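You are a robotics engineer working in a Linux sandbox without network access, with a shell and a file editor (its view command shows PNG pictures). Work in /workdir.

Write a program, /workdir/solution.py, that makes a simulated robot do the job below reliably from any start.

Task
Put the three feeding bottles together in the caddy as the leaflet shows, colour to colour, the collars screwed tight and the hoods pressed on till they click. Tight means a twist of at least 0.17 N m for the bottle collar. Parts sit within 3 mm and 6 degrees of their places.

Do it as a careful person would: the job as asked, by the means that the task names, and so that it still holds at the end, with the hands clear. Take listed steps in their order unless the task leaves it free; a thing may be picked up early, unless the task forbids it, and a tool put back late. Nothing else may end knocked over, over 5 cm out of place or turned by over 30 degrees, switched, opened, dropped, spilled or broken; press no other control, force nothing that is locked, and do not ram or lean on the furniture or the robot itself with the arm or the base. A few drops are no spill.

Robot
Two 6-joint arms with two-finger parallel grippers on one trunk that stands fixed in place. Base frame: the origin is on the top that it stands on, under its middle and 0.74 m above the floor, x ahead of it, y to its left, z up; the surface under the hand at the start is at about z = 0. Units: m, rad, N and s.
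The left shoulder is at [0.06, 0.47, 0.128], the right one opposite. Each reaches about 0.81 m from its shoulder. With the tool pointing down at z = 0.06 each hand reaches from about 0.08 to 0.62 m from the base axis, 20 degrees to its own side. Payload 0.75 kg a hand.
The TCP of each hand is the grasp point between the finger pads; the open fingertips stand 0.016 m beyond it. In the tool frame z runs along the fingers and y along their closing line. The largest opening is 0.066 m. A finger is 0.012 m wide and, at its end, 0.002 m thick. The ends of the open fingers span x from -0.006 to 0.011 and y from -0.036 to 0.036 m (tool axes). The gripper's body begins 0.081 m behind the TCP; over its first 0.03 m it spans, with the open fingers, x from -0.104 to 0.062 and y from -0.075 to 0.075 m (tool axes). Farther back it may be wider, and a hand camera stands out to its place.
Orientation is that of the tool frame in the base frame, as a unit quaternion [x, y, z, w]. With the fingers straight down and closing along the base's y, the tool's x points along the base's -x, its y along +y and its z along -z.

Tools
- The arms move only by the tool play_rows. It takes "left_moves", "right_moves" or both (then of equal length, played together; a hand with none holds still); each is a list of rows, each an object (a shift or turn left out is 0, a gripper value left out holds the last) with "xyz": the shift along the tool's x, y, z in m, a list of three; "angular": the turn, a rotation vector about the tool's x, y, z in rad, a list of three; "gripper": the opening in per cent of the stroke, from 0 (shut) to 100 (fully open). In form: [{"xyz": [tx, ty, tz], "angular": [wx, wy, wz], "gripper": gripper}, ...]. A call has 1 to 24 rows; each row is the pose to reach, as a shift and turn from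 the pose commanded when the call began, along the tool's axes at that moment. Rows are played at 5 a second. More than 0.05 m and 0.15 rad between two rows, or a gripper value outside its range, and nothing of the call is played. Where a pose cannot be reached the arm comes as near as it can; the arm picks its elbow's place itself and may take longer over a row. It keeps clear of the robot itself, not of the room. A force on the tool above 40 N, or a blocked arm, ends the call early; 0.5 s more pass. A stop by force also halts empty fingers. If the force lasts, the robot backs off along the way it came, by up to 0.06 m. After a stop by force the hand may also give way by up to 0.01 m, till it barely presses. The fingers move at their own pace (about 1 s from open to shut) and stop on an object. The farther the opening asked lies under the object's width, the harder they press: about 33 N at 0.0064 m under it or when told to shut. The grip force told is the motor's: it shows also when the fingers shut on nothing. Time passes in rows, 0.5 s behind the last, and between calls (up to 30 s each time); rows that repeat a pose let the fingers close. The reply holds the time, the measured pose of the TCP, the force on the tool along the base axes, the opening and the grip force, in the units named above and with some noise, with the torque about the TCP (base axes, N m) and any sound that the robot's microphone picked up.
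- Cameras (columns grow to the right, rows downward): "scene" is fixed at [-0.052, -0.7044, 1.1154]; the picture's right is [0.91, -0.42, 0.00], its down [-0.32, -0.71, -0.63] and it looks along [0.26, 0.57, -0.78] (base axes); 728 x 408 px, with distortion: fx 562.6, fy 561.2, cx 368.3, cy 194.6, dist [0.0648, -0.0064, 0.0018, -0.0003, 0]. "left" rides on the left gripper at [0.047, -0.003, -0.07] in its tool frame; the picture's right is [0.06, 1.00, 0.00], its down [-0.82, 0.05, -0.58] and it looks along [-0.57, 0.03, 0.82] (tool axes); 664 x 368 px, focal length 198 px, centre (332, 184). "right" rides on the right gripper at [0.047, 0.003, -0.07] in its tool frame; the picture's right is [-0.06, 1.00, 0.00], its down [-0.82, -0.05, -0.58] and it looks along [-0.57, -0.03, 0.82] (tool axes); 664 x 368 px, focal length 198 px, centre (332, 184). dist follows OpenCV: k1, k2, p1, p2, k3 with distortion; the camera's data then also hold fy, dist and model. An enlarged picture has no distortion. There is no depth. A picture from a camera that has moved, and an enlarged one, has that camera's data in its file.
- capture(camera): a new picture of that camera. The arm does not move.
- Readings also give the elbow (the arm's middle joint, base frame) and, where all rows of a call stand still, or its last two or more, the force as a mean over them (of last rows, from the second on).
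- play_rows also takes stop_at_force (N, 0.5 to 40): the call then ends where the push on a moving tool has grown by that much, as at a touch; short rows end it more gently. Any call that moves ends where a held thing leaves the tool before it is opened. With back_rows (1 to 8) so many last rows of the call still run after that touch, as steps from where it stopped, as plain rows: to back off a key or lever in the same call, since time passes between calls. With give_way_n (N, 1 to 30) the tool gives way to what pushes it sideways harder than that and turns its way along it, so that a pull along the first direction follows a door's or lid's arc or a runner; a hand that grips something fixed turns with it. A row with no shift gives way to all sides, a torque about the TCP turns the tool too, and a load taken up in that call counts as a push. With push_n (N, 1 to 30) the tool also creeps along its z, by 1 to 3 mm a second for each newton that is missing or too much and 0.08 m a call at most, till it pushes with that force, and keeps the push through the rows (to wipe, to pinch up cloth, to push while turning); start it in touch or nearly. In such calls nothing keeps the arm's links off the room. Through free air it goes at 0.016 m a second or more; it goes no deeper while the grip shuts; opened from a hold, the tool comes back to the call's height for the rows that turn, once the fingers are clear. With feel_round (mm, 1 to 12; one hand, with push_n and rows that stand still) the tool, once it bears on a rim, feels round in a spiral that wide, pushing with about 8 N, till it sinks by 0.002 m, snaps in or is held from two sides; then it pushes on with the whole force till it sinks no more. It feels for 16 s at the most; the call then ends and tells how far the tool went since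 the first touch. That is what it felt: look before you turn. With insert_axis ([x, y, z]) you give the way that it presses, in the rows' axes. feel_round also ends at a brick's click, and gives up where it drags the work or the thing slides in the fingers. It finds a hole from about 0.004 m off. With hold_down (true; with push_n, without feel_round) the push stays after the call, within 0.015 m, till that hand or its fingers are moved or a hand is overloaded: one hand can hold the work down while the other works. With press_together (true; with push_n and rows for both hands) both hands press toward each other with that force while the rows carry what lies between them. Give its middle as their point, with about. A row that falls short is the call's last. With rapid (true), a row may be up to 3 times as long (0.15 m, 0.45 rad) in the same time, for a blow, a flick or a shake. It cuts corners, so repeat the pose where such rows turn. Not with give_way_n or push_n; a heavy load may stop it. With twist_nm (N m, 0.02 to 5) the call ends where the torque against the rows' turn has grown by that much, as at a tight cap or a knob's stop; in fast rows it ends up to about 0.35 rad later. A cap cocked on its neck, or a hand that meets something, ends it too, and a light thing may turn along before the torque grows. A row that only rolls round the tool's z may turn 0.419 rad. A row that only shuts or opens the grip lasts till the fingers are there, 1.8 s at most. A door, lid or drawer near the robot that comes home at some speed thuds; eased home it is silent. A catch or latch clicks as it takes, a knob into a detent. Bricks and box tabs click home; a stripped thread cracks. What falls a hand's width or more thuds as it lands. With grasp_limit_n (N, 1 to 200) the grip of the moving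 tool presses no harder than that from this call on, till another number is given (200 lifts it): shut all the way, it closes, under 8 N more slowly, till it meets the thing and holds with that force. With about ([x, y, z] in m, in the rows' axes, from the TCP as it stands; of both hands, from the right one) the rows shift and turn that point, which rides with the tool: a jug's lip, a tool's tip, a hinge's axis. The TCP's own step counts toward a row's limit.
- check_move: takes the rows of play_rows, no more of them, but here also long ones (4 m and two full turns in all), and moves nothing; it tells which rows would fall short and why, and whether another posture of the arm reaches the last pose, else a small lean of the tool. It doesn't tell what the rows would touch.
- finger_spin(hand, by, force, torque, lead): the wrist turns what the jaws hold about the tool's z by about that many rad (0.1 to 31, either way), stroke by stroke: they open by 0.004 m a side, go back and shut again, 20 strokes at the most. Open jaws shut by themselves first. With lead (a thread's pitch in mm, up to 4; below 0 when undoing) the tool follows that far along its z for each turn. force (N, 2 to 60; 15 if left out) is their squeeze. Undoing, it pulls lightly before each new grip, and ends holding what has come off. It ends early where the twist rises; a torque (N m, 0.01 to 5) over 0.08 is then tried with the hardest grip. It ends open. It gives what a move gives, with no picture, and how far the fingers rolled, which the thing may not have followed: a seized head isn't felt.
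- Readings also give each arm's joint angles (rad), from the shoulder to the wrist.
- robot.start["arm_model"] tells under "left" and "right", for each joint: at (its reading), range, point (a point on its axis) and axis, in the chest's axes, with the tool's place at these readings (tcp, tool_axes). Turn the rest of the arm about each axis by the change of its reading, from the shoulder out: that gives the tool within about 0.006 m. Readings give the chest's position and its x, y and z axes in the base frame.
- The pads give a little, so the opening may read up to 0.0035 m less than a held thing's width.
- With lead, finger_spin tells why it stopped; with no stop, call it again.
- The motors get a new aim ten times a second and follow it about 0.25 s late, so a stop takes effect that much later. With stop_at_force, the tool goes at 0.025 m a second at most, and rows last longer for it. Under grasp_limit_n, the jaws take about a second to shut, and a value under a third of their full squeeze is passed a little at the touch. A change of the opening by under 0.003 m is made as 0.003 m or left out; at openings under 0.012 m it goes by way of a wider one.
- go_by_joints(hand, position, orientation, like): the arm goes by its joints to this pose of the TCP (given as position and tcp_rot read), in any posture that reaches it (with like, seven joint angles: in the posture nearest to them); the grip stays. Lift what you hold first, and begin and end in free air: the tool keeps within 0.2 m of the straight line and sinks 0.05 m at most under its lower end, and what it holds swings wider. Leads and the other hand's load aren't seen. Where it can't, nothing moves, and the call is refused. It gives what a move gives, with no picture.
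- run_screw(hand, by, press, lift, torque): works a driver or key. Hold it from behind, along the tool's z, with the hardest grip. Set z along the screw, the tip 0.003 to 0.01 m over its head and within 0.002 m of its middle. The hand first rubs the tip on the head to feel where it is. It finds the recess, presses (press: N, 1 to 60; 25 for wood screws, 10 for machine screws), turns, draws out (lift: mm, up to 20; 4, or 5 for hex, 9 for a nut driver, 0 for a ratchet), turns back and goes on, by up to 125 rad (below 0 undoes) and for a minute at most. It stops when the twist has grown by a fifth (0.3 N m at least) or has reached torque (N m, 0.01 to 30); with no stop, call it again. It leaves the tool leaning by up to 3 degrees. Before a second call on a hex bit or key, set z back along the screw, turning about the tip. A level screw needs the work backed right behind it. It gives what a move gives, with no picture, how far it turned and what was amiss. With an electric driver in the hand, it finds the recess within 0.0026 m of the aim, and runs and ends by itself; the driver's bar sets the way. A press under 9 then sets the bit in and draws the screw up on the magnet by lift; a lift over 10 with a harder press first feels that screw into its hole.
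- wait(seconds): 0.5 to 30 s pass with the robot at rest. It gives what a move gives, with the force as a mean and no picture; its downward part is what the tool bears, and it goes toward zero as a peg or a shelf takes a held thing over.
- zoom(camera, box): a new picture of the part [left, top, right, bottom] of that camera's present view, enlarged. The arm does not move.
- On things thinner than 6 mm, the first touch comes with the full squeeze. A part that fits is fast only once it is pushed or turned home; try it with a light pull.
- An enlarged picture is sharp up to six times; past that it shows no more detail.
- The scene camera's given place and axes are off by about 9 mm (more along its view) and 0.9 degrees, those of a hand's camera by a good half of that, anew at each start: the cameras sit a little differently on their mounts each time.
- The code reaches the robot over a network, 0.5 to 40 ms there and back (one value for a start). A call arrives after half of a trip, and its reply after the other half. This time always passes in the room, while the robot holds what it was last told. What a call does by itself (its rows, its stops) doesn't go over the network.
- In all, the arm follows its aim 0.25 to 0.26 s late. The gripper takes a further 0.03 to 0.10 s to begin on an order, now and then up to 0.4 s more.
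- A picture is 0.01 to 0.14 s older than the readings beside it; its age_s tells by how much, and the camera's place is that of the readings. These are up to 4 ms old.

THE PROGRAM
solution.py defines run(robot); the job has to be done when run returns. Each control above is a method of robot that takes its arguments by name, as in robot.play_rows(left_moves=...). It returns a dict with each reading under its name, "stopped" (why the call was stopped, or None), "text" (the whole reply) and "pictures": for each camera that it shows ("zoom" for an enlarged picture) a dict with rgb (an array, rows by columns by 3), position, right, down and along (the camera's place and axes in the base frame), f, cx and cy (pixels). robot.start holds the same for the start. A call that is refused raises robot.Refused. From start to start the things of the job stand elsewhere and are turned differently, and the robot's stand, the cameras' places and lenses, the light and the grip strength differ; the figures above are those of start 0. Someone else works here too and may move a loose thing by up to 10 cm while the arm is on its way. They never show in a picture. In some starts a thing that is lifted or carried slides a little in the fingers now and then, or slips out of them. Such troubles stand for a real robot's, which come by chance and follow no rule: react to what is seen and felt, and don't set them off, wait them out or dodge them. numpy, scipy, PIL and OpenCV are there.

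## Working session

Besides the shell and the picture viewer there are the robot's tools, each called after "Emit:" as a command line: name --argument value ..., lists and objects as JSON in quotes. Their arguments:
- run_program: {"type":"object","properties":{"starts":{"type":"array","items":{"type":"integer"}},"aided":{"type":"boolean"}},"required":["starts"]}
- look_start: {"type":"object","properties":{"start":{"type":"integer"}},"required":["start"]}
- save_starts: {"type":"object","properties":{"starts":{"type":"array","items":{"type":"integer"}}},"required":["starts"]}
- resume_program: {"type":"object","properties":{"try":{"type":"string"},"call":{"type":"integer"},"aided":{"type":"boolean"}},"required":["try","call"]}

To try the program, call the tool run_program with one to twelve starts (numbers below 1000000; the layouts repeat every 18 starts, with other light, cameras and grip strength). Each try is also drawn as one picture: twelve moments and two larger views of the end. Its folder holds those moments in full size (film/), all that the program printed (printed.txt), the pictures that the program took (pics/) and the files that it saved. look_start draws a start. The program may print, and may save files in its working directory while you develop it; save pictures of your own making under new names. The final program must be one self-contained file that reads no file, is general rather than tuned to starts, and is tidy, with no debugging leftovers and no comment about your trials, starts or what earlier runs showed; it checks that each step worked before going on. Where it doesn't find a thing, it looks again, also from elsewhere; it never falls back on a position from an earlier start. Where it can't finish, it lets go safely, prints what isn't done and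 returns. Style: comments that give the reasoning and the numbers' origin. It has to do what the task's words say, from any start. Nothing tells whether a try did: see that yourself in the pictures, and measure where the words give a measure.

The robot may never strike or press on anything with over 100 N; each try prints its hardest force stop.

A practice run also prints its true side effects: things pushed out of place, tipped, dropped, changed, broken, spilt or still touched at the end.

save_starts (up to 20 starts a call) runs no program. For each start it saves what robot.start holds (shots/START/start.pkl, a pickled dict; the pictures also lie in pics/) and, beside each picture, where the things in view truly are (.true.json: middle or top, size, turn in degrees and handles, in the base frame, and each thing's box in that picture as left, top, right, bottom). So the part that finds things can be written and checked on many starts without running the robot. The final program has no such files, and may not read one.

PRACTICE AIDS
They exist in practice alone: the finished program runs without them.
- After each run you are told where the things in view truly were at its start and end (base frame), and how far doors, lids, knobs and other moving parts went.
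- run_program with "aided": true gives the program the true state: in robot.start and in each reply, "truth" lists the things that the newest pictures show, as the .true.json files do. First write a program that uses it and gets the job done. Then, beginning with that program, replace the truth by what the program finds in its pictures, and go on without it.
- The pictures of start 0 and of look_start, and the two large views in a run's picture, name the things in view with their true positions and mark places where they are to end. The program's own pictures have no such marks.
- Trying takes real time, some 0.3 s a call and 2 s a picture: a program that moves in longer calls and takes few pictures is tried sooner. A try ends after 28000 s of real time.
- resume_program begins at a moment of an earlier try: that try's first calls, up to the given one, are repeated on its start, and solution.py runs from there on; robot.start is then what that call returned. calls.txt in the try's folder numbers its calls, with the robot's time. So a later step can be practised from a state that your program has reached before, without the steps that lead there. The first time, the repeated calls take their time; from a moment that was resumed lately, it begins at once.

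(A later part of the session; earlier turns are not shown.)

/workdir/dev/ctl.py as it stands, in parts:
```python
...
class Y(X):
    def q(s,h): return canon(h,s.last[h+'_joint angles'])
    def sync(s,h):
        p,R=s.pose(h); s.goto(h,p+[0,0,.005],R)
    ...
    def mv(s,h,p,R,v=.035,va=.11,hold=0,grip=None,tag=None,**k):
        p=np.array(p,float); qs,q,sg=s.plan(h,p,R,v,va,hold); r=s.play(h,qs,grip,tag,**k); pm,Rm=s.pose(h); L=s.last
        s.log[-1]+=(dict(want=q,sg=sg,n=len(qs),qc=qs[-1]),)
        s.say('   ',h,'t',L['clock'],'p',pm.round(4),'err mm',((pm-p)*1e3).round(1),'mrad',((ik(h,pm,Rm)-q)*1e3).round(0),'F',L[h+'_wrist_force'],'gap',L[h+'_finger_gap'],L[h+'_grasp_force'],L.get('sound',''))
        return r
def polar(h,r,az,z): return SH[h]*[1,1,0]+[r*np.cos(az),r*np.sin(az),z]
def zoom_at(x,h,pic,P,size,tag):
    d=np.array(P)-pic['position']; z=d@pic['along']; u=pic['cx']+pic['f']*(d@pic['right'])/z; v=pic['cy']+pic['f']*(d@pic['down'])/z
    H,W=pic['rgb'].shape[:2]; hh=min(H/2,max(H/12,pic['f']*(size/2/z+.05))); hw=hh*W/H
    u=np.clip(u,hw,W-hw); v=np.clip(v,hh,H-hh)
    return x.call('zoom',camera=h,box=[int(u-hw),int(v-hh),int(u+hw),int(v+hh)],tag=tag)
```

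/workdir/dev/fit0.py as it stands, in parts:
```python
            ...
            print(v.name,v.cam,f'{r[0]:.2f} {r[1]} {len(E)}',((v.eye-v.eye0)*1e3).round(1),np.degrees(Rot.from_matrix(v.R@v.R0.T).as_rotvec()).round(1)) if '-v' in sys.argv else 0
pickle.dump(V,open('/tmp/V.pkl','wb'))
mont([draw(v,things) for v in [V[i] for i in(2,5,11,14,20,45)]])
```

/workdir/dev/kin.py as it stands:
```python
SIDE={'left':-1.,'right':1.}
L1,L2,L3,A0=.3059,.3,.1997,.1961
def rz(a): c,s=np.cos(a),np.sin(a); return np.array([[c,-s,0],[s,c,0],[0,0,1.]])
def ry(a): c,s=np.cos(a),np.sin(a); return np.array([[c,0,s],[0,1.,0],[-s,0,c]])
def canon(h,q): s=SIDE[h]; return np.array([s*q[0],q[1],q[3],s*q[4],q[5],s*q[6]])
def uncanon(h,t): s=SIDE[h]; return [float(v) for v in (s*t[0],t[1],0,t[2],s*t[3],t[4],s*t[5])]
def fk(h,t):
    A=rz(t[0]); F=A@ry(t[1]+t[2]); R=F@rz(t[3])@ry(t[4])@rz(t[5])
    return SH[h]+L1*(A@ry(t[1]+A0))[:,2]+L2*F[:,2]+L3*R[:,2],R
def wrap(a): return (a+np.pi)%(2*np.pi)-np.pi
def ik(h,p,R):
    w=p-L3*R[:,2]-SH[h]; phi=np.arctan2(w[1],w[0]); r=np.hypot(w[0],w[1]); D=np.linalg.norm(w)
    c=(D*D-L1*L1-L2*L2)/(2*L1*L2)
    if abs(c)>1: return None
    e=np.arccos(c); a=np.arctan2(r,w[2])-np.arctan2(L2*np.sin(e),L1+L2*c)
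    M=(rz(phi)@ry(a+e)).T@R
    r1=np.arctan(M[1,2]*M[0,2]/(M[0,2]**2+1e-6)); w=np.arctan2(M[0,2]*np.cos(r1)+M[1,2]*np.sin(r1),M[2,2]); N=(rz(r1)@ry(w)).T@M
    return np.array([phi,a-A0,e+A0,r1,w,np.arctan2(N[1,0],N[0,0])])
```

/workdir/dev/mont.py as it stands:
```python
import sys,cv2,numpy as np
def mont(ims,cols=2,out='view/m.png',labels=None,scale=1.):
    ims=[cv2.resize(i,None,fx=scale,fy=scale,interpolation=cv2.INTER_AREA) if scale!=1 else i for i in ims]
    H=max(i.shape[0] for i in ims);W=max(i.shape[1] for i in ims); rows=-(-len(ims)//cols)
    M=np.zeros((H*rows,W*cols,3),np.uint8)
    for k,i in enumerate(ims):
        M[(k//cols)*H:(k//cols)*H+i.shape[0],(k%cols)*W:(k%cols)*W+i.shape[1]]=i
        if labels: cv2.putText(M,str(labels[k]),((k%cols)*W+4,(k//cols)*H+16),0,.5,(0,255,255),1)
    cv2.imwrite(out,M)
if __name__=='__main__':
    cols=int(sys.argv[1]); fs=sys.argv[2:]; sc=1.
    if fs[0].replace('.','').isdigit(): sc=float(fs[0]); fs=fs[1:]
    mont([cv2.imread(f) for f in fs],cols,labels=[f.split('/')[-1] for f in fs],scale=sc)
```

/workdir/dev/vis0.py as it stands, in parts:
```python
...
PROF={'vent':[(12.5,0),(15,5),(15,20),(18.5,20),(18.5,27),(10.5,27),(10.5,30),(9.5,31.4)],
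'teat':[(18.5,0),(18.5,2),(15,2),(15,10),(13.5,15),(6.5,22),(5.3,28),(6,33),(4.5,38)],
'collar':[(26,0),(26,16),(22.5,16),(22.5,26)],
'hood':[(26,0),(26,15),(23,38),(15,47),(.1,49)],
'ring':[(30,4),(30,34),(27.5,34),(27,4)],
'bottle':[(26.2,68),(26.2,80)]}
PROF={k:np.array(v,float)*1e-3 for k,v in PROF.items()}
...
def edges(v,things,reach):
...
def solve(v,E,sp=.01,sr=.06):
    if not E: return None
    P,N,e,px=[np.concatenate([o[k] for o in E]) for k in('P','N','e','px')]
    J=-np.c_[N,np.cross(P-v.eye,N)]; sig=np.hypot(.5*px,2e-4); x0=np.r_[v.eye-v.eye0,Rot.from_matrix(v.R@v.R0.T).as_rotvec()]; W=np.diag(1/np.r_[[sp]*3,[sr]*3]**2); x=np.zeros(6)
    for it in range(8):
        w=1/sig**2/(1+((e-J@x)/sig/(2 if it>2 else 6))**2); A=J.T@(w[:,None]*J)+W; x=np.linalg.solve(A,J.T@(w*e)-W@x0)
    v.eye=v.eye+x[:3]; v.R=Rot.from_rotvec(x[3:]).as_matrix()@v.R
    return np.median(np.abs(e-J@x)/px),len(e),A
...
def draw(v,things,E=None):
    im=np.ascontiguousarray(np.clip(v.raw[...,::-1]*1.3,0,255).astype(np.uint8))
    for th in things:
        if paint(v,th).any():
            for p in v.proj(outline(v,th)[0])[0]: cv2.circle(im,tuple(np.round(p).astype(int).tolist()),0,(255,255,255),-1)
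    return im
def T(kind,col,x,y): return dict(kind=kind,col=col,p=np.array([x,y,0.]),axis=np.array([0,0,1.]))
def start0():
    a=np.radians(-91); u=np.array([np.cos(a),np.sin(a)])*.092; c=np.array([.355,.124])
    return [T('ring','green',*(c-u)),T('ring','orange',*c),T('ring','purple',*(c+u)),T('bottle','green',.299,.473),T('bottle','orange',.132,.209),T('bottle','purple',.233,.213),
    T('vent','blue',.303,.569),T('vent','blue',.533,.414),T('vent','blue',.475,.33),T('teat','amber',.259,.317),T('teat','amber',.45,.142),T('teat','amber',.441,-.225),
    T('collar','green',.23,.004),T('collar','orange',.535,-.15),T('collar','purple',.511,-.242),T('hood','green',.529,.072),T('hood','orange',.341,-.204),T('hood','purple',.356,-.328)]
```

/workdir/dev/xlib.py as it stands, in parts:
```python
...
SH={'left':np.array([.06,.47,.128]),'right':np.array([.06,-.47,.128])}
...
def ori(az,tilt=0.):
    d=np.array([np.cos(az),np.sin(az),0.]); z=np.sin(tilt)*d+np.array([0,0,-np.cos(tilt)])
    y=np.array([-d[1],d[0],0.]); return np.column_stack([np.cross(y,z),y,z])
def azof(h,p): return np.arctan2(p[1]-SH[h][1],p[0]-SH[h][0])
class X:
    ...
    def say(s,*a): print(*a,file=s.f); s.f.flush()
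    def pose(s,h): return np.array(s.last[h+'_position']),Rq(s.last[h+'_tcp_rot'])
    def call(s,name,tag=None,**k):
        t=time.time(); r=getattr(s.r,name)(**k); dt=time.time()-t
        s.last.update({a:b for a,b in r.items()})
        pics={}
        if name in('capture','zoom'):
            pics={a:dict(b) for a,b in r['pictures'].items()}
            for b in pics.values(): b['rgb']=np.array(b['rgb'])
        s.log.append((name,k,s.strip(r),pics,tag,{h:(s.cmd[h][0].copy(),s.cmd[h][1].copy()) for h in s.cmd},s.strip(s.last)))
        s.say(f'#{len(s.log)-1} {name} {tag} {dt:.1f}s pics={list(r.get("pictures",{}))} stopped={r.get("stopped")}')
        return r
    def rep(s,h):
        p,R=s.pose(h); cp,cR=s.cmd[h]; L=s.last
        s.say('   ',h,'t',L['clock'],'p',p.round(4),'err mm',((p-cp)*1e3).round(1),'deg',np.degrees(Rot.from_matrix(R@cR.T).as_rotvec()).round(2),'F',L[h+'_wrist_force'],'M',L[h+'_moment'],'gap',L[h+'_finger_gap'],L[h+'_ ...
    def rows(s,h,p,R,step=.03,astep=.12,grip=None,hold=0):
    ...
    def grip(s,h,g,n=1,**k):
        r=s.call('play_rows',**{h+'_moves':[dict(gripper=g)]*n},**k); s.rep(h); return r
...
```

View /workdir/view/m.png

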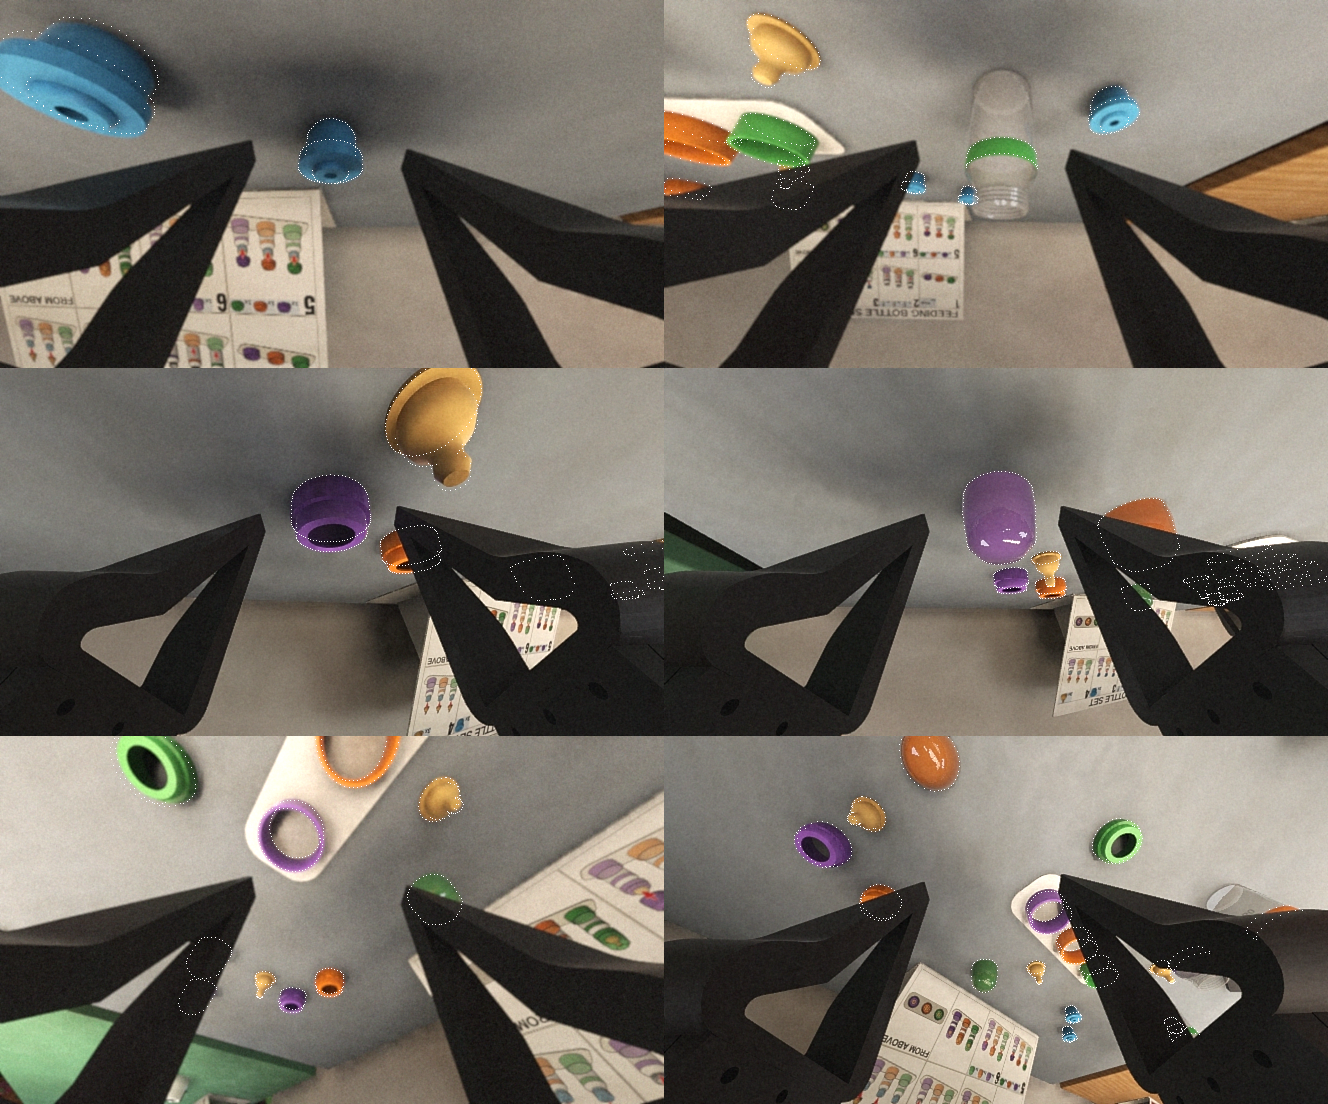

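```bash
cd /workdir; cat > dev/fit1.py <<'EOF'
import sys; sys.path.insert(0,'dev')
from vis0 import *
import vis0
from mont import mont
things=start0(); V=pickle.load(open('/tmp/V.pkl','rb')); V=[v for v in V if v.cam!='scene' and v.r[1]>40]
P0={k:v.copy() for k,v in PROF.items()}; T0=[t['p'].copy() for t in things]
off={}; n=0
for k in PROF: off[k]=n; n+=PROF[k].size
oT=n; n+=2*len(things); oB=n; n+=6; oC=n; n+=6*len(V); ex=np.zeros(6)
for it in range(6):
    A=np.zeros((n,n)); b=np.zeros(n); res=[]
    for vi,v in enumerate(V):
        for o in edges(v,things,4 if it<2 else 2):
            th=things[o['k']]; m=len(o['e']); J=np.zeros((m,n)); Nl=o['N']@o['F'].T; i=o['idx'][:,0].astype(int); t=o['idx'][:,1]; a=o['idx'][:,2]; r=np.arange(m)
            nr=Nl[:,0]*np.cos(a)+Nl[:,1]*np.sin(a); K=off[th['kind']]; i1=np.minimum(i+1,len(PROF[th['kind']])-1)
            for ii,w in((i,1-t),(i1,t)): J[r,K+2*ii]+=w*nr; J[r,K+2*ii+1]+=w*Nl[:,2]
            J[:,oT+2*o['k']:oT+2*o['k']+2]=o['N'][:,:2]; J[:,oC+6*vi:oC+6*vi+6]=-np.c_[o['N'],np.cross(o['P']-v.eye,o['N'])]
            c=3*(v.cam=='right'); J[:,oB+c]=o['px']; Q=(o['P']-v.eye)@v.R; Nc=o['N']@v.R; rad=(Nc[:,:2]*Q[:,:2]).sum(1); J[:,oB+c+1]=rad; J[:,oB+c+2]=rad*((Q[:,:2]/Q[:,2:])**2).sum(1)
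            e=o['e']-J[:,oB:oB+6]@ex; sig=np.hypot(.3*o['px'],1e-4); w=1/sig**2/(1+(e/sig/(4 if it<2 else 2))**2); nz=np.flatnonzero(np.abs(J).sum(0)); Jn=J[:,nz]; A[np.ix_(nz,nz)]+=Jn.T@(w[:,None]*Jn); b[nz]+=Jn.T@(w*e); res+=list(np.abs(e/o['px']))
    def prior(i,cur,s): A[i,i]+=1/s**2; b[i]-=cur/s**2
    for k in PROF:
        for i,d in enumerate((PROF[k]-P0[k]).ravel()): prior(off[k]+i,d,1e-5 if (i==1 and k not in('ring','bottle')) else 1e-3)
    def tie(k,i,j,c):
        g=np.zeros(n); g[off[k]+2*i+c]=1; g[off[k]+2*j+c]=-1; A[:]+=np.outer(g,g)/1e-10; b[:]-=g*(PROF[k][i,c]-PROF[k][j,c])/1e-10
    for a in(('vent',1,2,0),('vent',2,3,1),('vent',3,4,0),('vent',4,5,1),('vent',5,6,0),('teat',0,1,0),('teat',1,2,1),('collar',0,1,0),('collar',1,2,1),('collar',2,3,0),('ring',0,1,0),('ring',1,2,1),('ring',0,3,1),('bottle',0,1,0)): tie(*a)
    for k,t in enumerate(things):
        for c in(0,1): prior(oT+2*k+c,t['p'][c]-T0[k][c],1e-4 if t['kind']!='ring' or k==1 else 2e-3)
    for c in range(6): prior(oB+c,ex[c],1 if c%3==0 else .02)
    for i in range(oC,n): A[i,i]+=1/.01**2
    x=np.linalg.solve(A,b); ex+=x[oB:oB+6]
    for k in PROF: PROF[k]+=x[off[k]:off[k]+PROF[k].size].reshape(-1,2)
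    for k,t in enumerate(things): t['p'][:2]+=x[oT+2*k:oT+2*k+2]
    for vi,v in enumerate(V): d=x[oC+6*vi:oC+6*vi+6]; v.eye=v.eye+d[:3]; v.R=Rot.from_rotvec(d[3:]).as_matrix()@v.R
    print(it,np.median(res),len(res),ex)
for k in PROF: print(k,(PROF[k]*1e3).round(1).tolist())
print([((t['p']-T0[k])[:2]*1e3).round(1).tolist() for k,t in enumerate(things)])
pickle.dump((V,things,PROF),open('/tmp/V2.pkl','wb'))
mont([draw(v,things) for v in V if v.name in('007:8z','003:48z','003:42z','003:60z','003:54z','007:14z')])
EOF
time python3 dev/fit1.py
```

```text
0 0.5882411034351984 21283 [-0.2152  0.0017 -0.0002 -0.1465  0.0014 -0.0003]
1 0.25436202011858816 21636 [-0.2604  0.001  -0.0002 -0.169   0.001  -0.0004]
2 0.1368914809839724 21624 [-0.2072  0.001   0.     -0.1488  0.0006 -0.0003]
3 0.12684435083592263 21554 [-0.2003  0.001   0.     -0.1488  0.0004 -0.0003]
4 0.12178960796336578 21536 [-0.1981  0.0009  0.     -0.1478  0.0005 -0.0003]
5 0.11905367655035044 21492 [-0.2001  0.0009 -0.     -0.15    0.0004 -0.0003]
vent [[11.7, 0.0], [14.8, 5.2], [14.8, 20.1], [18.5, 20.1], [18.5, 27.2], [10.2, 27.2], [10.2, 30.9], [9.0, 31.2]]
teat [[18.5, 0.0], [18.5, 3.4], [18.1, 3.4], [15.0, 9.5], [12.1, 16.6], [6.6, 22.0], [5.3, 27.7], [6.0, 32.7], [4.1, 37.4]]
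collar [[25.9, 0.0], [26.0, 15.6], [22.1, 15.6], [22.1, 25.8]]
hood [[25.4, -0.0], [25.1, 15.1], [21.7, 37.5], [13.8, 46.5], [1.9, 48.1]]
ring [[32.0, 4.6], [31.9, 33.7], [27.4, 33.6], [27.3, 4.6]]
bottle [[26.1, 68.7], [26.1, 82.6]]
[[-0.4, 2.9], [0.3, -0.0], [0.8, -3.2], [0.1, -0.0], [0.3, 0.1], [-0.3, -0.0], [-0.2, -0.1], [-0.2, -0.0], [0.4, 0.0], [-0.2, 0.3], [0.3, -0.5], [-0.2, -0.0], [-0.3, -0.1], [0.0, -0.4], [-0.0, 0.3], [0.1, 0.4], [-0.2, -0.4], [0.2, 0.4]]
real	1m18.357s
user	1m0.216s
sys	0m4.125s
```

View /workdir/view/m.png

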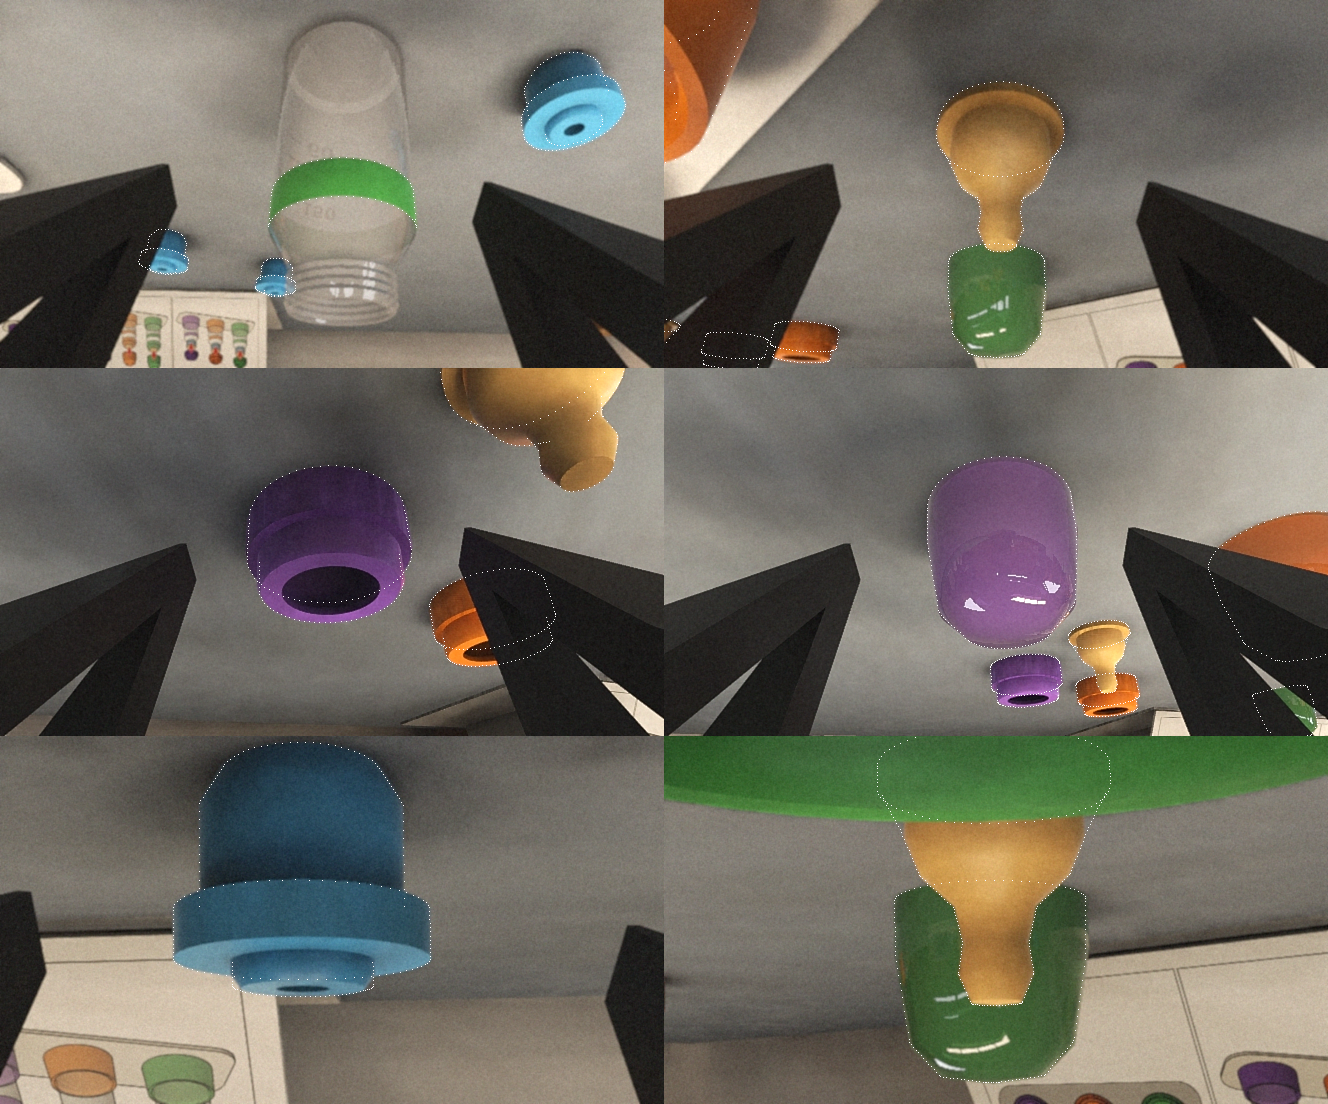

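```bash
cd /workdir; cat > dev/fit2.py <<'EOF'
import sys; sys.path.insert(0,'dev')
from vis0 import *
exec(open('dev/xlib.py').read()); exec(open('dev/kin.py').read())
V,things,P=pickle.load(open('/tmp/V2.pkl','rb')); PROF.update(P)
def jac(h,t,pt):
    A=rz(t[0]); F=A@ry(t[1]+t[2]); el=SH[h]+L1*(A@ry(t[1]+A0))[:,2]; w=el+L2*F[:,2]; G=F@rz(t[3]); R=G@ry(t[4])@rz(t[5])
    ax=[np.array([0,0,1.]),A[:,1],A[:,1],F[:,2],G[:,1],R[:,2]]; o=[SH[h],SH[h],el,w,w,w]
    J=np.array([np.r_[np.cross(a,pt-b),a] for a,b in zip(ax,o)]).T
    ms=[(1.2,(SH[h]+el)/2,1),(1.2,(el+w)/2,2),(.5,w,2),(.7,w+.1*R[:,2],5)]
    tau=np.array([sum(ax[j]@np.cross(c-o[j],[0,0,-9.81*m]) for m,c,k in ms if k>=j) for j in range(6)])
    return J,tau,R
D=[]
for v in V:
    if v.zoom: continue
    E=edges(v,things,2); r=solve(v,E,1,1)
    if r is None or len(E)<4: continue
    D.append(dict(h=v.cam,name=v.name,q=canon(v.cam,v.read[v.cam+'_joint angles']),y=np.r_[v.eye-v.eye0,Rot.from_matrix(v.R@v.R0.T).as_rotvec()],C=np.linalg.inv(r[2]),eye=v.eye0,F=np.r_[v.read[v.cam+'_wrist_force'],v.read[v.cam+'_moment']],tcp=np.array(v.read[v.cam+'_position'])))
for d in D:
    log=pickle.load(open(f"runs/{d['name'][:3]}_start0/log.pkl",'rb')); i=int(d['name'][4:-1]); h=d['h']
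    d['hist']=np.array([canon(h,log[0][2][h+'_joint angles'])]+[canon(h,e[6][h+'_joint angles']) for e in log[1:i+1]])
pickle.dump(D,open('/tmp/D.pkl','wb'))
EOF
python3 dev/fit2.py; cat > dev/fit3.py <<'EOF'
import sys,numpy as np,pickle
exec(open('dev/xlib.py').read()); exec(open('dev/kin.py').read()); s=open('dev/fit2.py').read(); exec(s[s.index('def jac'):s.index('D=[]')])
np.set_printoptions(suppress=True,linewidth=200,precision=2)
D=pickle.load(open('/tmp/D.pkl','rb'))
def play(hist,b=.005):
    s=np.zeros(6)
    for d in np.diff(hist,axis=0): s=np.clip(s+d/b,-1,1)
    return s
for h in('left','right'):
  for use in('om','omg','omb','omgb','omgbc','omgbf'):
    rows=[]
    for d in D:
        if d['h']!=h: continue
        J,tau,R=jac(h,d['q'],d['eye']); M=np.zeros((6,6)); M[:3,:3]=R; M[3:,3:]=R; Jt=jac(h,d['q'],d['tcp'])[0]
        B={'o':(J,[.05]*6),'m':(M,[.005]*3+[.01]*3),'g':(J*tau,[.01]*6),'b':(J*play(d['hist']),[.01]*6),'c':(np.c_[J*np.sin(d['q']),J*np.cos(d['q'])],[.02]*12),'f':(J*(Jt.T@d['F']),[.01]*6)}
        rows.append((np.hstack([B[k][0] for k in use]),d['y'],np.linalg.inv(d['C']+np.diag(np.r_[[3e-4]*3,[1e-3]*3]**2)),d,J,R)); pr=np.concatenate([B[k][1] for k in use])
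    A=np.diag(1/pr**2)+sum(H.T@W@H for H,y,W,*_ in rows); x=np.linalg.solve(A,sum(H.T@W@y for H,y,W,*_ in rows)); res=np.array([y-H@x for H,y,*_ in rows])
    print(h,use,len(rows),'rms mm',res[:,:3].std(0)*1e3,'deg',np.degrees(res[:,3:].std(0))); print('    ',' | '.join(str(x[i:i+6]*1e3) for i in range(0,len(x),6)))
    if use==sys.argv[1]:
        for (H,y,W,d,J,R),r in zip(rows,res): print(d['name'],d['q'],play(d['hist']).round(0),'res as joints',np.linalg.solve(J.T@W@J+np.eye(6)/.03**2,J.T@W@r).round(3)*1e3)
EOF
python3 dev/fit3.py x
```

```text
left om 28 rms mm [0.8  0.87 0.9 ] deg [0.13 0.16 0.06]
     [ -0.76  -5.28  10.49  -9.66 -25.3   83.27] | [-2.64  1.04  5.78  1.53 -5.55 -4.71]
left omg 28 rms mm [0.73 0.91 0.75] deg [0.12 0.17 0.06]
     [ -0.64 -12.06  13.35  -9.62 -24.68  82.87] | [-2.91  0.99  6.28  1.51 -4.94 -4.2 ] | [ 0.    0.59 -0.44 18.93  2.31 -0.  ]
left omb 28 rms mm [0.8  0.87 0.84] deg [0.14 0.15 0.06]
     [ -0.72  -5.53  11.46  -9.54 -25.97  83.22] | [-2.7   0.99  5.63  1.7  -5.49 -4.64] | [-0.16  0.02 -0.79 -0.05  0.2  -0.3 ]
left omgb 28 rms mm [0.75 0.89 0.7 ] deg [0.12 0.16 0.06]
     [ -0.64 -12.29  15.81  -9.54 -24.8   82.89] | [-2.91  0.96  6.3   1.6  -5.01 -4.22] | [ 0.    0.6  -0.88 20.99  4.44 -0.  ] | [-0.15 -0.42 -0.57  0.14  0.42 -0.31]
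left omgbc 28 rms mm [0.84 0.77 0.47] deg [0.12 0.14 0.08]
     [ -1.3  -20.54  42.09  -6.28 -38.28  81.14] | [-3.14  0.89  6.83  1.74 -5.08 -3.67] | [ 0.    1.34 -5.33  2.8  11.89 -0.  ] | [-0.45 -0.13 -0.1   0.2   0.58 -0.57] | [  2.23 -10.49  -2.88 -28.14  13.37   0.84] | [ 3.25  2.62  5.43 -3.09  7.42  1.51]
left omgbf 28 rms mm [0.74 0.87 0.68] deg [0.12 0.17 0.06]
     [ -0.65 -12.17  15.91  -9.6  -24.94  82.9 ] | [-2.92  0.96  6.23  1.65 -5.01 -4.24] | [ 0.    0.58 -0.87 20.53  4.4  -0.  ] | [-0.18 -0.51 -0.35  0.46  0.36 -0.26] | [-0.18 -0.12  0.22 -1.93 -0.29  3.04]
right om 28 rms mm [0.8  0.58 0.55] deg [0.1  0.11 0.1 ]
     [ -8.81  -1.85   3.2   17.91   3.93 -17.21] | [  0.76   0.14  -3.16  -7.19 -14.39  -0.19]
right omg 28 rms mm [0.78 0.61 0.51] deg [0.09 0.1  0.09]
     [ -8.83  -6.24   3.    17.88   4.28 -16.66] | [  0.59   0.13  -2.71  -7.2  -14.23  -0.75] | [ 0.    0.36  0.09 -0.6   5.71  0.  ]
right omb 28 rms mm [0.75 0.55 0.51] deg [0.1  0.11 0.1 ]
     [ -8.9   -2.15   3.72  18.02   3.79 -16.68] | [  0.67   0.13  -3.18  -7.15 -14.44  -0.92] | [ 0.57  0.16 -0.3   0.11  0.02  0.01]
right omgb 28 rms mm [0.72 0.58 0.5 ] deg [0.09 0.1  0.1 ]
     [ -8.92  -6.15   3.38  17.97   4.12 -16.26] | [  0.53   0.13  -2.72  -7.18 -14.34  -1.34] | [ 0.    0.33  0.07 -1.02  7.79  0.  ] | [ 0.58 -0.08 -0.31  0.08  0.49  0.02]
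right omgbc 28 rms mm [0.64 0.54 0.5 ] deg [0.09 0.09 0.1 ]
     [-17.7    3.57   4.5   15.85   6.42 -16.67] | [  0.57   0.17  -3.13  -7.44 -14.31  -1.13] | [ 0.    0.17 -1.06  0.89  9.93  0.  ] | [ 0.36  0.11  0.02 -0.02  0.56  0.18] | [ 7.03 -2.47  6.3   4.44 -3.67 -0.32] | [ 5.73 -8.07  2.32  1.81 -3.05  0.4 ]
right omgbf 28 rms mm [0.72 0.59 0.47] deg [0.09 0.1  0.1 ]
     [ -8.92  -5.96   3.89  17.96   4.29 -16.29] | [  0.58   0.13  -2.71  -7.14 -14.35  -1.29] | [ 0.    0.32 -0.08 -1.97  7.93  0.  ] | [ 0.57 -0.14 -0.21  0.08  0.43 -0.  ] | [-0.16  0.1   0.1   0.72 -0.16 -1.4 ]
```

```bash
cd /workdir; cat >> dev/ctl.py <<'EOF'
OFF={'left':np.array([-.76,-5.28,10.49,-9.66,-25.3,83.27])*1e-3,'right':np.array([-8.81,-1.85,3.2,17.91,3.93,-17.21])*1e-3}
UP=np.array([0,0,1.])
def tpose(x,h): return fk(h,ik(h,*x.pose(h))+OFF[h])
def tmv(x,h,p,R,fine=0,**k):
    pr,Rr=fk(h,ik(h,np.array(p,float),R)-OFF[h]); r=x.mv(h,pr,Rr,**k)
    for i in range(fine):
        if np.linalg.norm(x.pose(h)[0]-pr)<.0008: break
        r=x.mv(h,pr,Rr)
    return r
def szoom(x,P,size=.25,tag=None):
    pic=x.r.start['pictures']['scene'] if 'scene' in x.r.start['pictures'] else SCENE
    r=zoom_at(x,'scene',pic,P,size-.1,tag); tr(x,r,P); return r
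def tr(x,r,P):
    for t in r.get('truth',[]):
        if np.hypot(*(np.array(t['centre'])-P)[:2])<.04 or 'caddy' in t['name']: x.say('      TRUTH',t['name'],t['centre'],'yaw',t['yaw'],'tilt',t['tilt'],t['foot_top_z'])
SCENE=dict(position=np.array([-0.052,-0.7044,1.1154]),right=np.array([0.9089,-0.4169,0.0]),down=np.array([-0.3234,-0.7051,-0.6311]),along=np.array([0.2631,0.5736,-0.7757]),f=562.6,cx=368.3,cy=194.6,rgb=np.zeros((408,728,3)))
def extra(x,r):
    t=[l for l in r['text'].split('\n') if not any(l.startswith(k) for k in('left_','right_','chest','clock','left joints','right joints'))]
    if t: x.say('      TEXT',t)
EOF
sed -i 's/^        return r\n    def rep//' dev/xlib.py
python3 - <<'EOF'
s=open('dev/xlib.py').read()
s=s.replace("""stopped={r.get("stopped")}')\n""","""stopped={r.get("stopped")}')\n        if name not in('zoom','capture'): extra(s,r)\n""")
open('dev/xlib.py','w').write(s)
EOF
cat > dev/e4.py <<'EOF'
def pickplace(x,h,src,zg,dst,zs,tilt,zc,op,name,release=True):
    S=np.array([*src,0]); D=np.array([*dst,0]); Rs=ori(azof(h,src),tilt); Rd=ori(azof(h,dst),tilt)
    x.say('=====',name)
    tmv(x,h,S+UP*max(zc,.16),Rs,grip=op); tmv(x,h,S+UP*(zg+.045),Rs); tmv(x,h,S+UP*zg,Rs,fine=1); x.call('capture',camera=h,tag=name+' pre')
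    x.grip(h,0); x.call('capture',camera=h,tag=name+' held'); zg=tpose(x,h)[0][2]; o=Rs.T@(S+UP*zg-tpose(x,h)[0]); o[1]=0
    tmv(x,h,S+UP*zc,Rs); tmv(x,h,D+UP*zc,Rd); r=x.call('capture',camera=h,tag=name+' over'); tr(x,r,D)
    D=D-Rd@o
    tmv(x,h,D+UP*(zs[0]+zg),Rd,fine=2); r=x.call('capture',camera=h,tag=name+' near'); tr(x,r,D)
    for z in zs[1:]: x.say('  foot to',z); tmv(x,h,D+UP*(z+zg),Rd,v=.008,hold=1)
    r=x.call('capture',camera=h,tag=name+' in'); tr(x,r,D)
    if release:
        x.grip(h,op); tmv(x,h,D+UP*zc,Rd); r=x.call('capture',camera=h,tag=name+' done'); tr(x,r,D)
def exp(x,robot):
    for h in('left','right'): x.sync(h)
    x.mv('right',polar('right',.3,-.3,.25),ori(-.3,0)); h='left'; G=(.3562,.219)
    pickplace(x,h,(.299,.473),.075,G,(.042,.03,.02,.01,.004,0,-.004),.3,.2,100,'bottle')
    pickplace(x,h,(.475,.33),.024,G,(.123,.11,.1,.096,.092),.3,.17,80,'vent')
    pickplace(x,h,(.259,.317),.022,G,(.134,.127,.123,.12),.3,.18,70,'teat')
    szoom(x,np.array([*G,.1]))
    pickplace(x,h,(.23,.004),.018,G,(.168,.14,.125,.118,.114,.11,.106),0,.2,100,'collar',False)
    szoom(x,np.array([*G,.1]))
EOF
cat dev/xlib.py dev/kin.py dev/ctl.py dev/e4.py > solution.py
```

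```text
(no output)
```

Emit:
run_program --starts '[0]' --aided true

```text
start 0: the program ran to its end; ended at 100 s after 87 calls; force stops 0; side effects: feed collar is still touched; picture: runs/008_start0/film.png
truly, at the start (base frame, m): bottle caddy middle [0.355, 0.124, 0.017], turned -91.0 degrees; vented feeding bottle middle [0.299, 0.473, 0.056], turned 53.0 degrees; bottle vent middle [0.303, 0.569, 0.016], turned -146.0 degrees; bottle teat middle [0.259, 0.317, 0.019], turned 61.0 degrees; vented feeding bottle middle [0.132, 0.209, 0.056], turned -174.0 degrees; bottle vent middle [0.533, 0.414, 0.016], turned 44.0 degrees; bottle teat middle [0.45, 0.142, 0.019], turned 94.0 degrees; vented feeding bottle middle [0.233, 0.213, 0.056], turned 45.0 degrees; bottle vent middle [0.475, 0.33, 0.016], turned 27.0 degrees; bottle teat middle [0.441, -0.225, 0.019], turned -172.0 degrees; bottle collar middle [0.23, 0.004, 0.013], turned 131.0 degrees; bottle hood middle [0.529, 0.072, 0.025], turned -20.0 degrees; bottle collar middle [0.535, -0.15, 0.013], turned 141.0 degrees; bottle hood middle [0.341, -0.204, 0.025], turned 63.0 degrees; bottle collar middle [0.511, -0.242, 0.013], turned 114.0 degrees; bottle hood middle [0.356, -0.328, 0.025], turned -66.0 degrees
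truly, at the end (base frame, m): bottle caddy middle [0.356, 0.124, 0.017], turned -91.0 degrees; vented feeding bottle middle [0.356, 0.218, 0.061], turned 12.0 degrees; bottle vent middle [0.303, 0.569, 0.016], turned -146.0 degrees; bottle teat middle [0.356, 0.219, 0.143], turned 66.0 degrees; vented feeding bottle middle [0.132, 0.209, 0.056], turned -174.0 degrees; bottle vent middle [0.533, 0.414, 0.016], turned 44.0 degrees; bottle teat middle [0.45, 0.142, 0.019], turned 94.0 degrees; vented feeding bottle middle [0.233, 0.213, 0.056], turned 45.0 degrees; bottle teat middle [0.441, -0.225, 0.019], turned -172.0 degrees; bottle collar middle [0.356, 0.218, 0.122], turned 161.0 degrees; bottle hood middle [0.529, 0.072, 0.025], turned -20.0 degrees; bottle collar middle [0.535, -0.15, 0.013], turned 141.0 degrees; bottle hood middle [0.341, -0.204, 0.025], turned 63.0 degrees; bottle collar middle [0.511, -0.242, 0.013], turned 114.0 degrees; bottle hood middle [0.356, -0.328, 0.025], turned -66.0 degrees; bottle leaflet middle [0.707, 0.18, 0.133], turned -91.0 degrees
```

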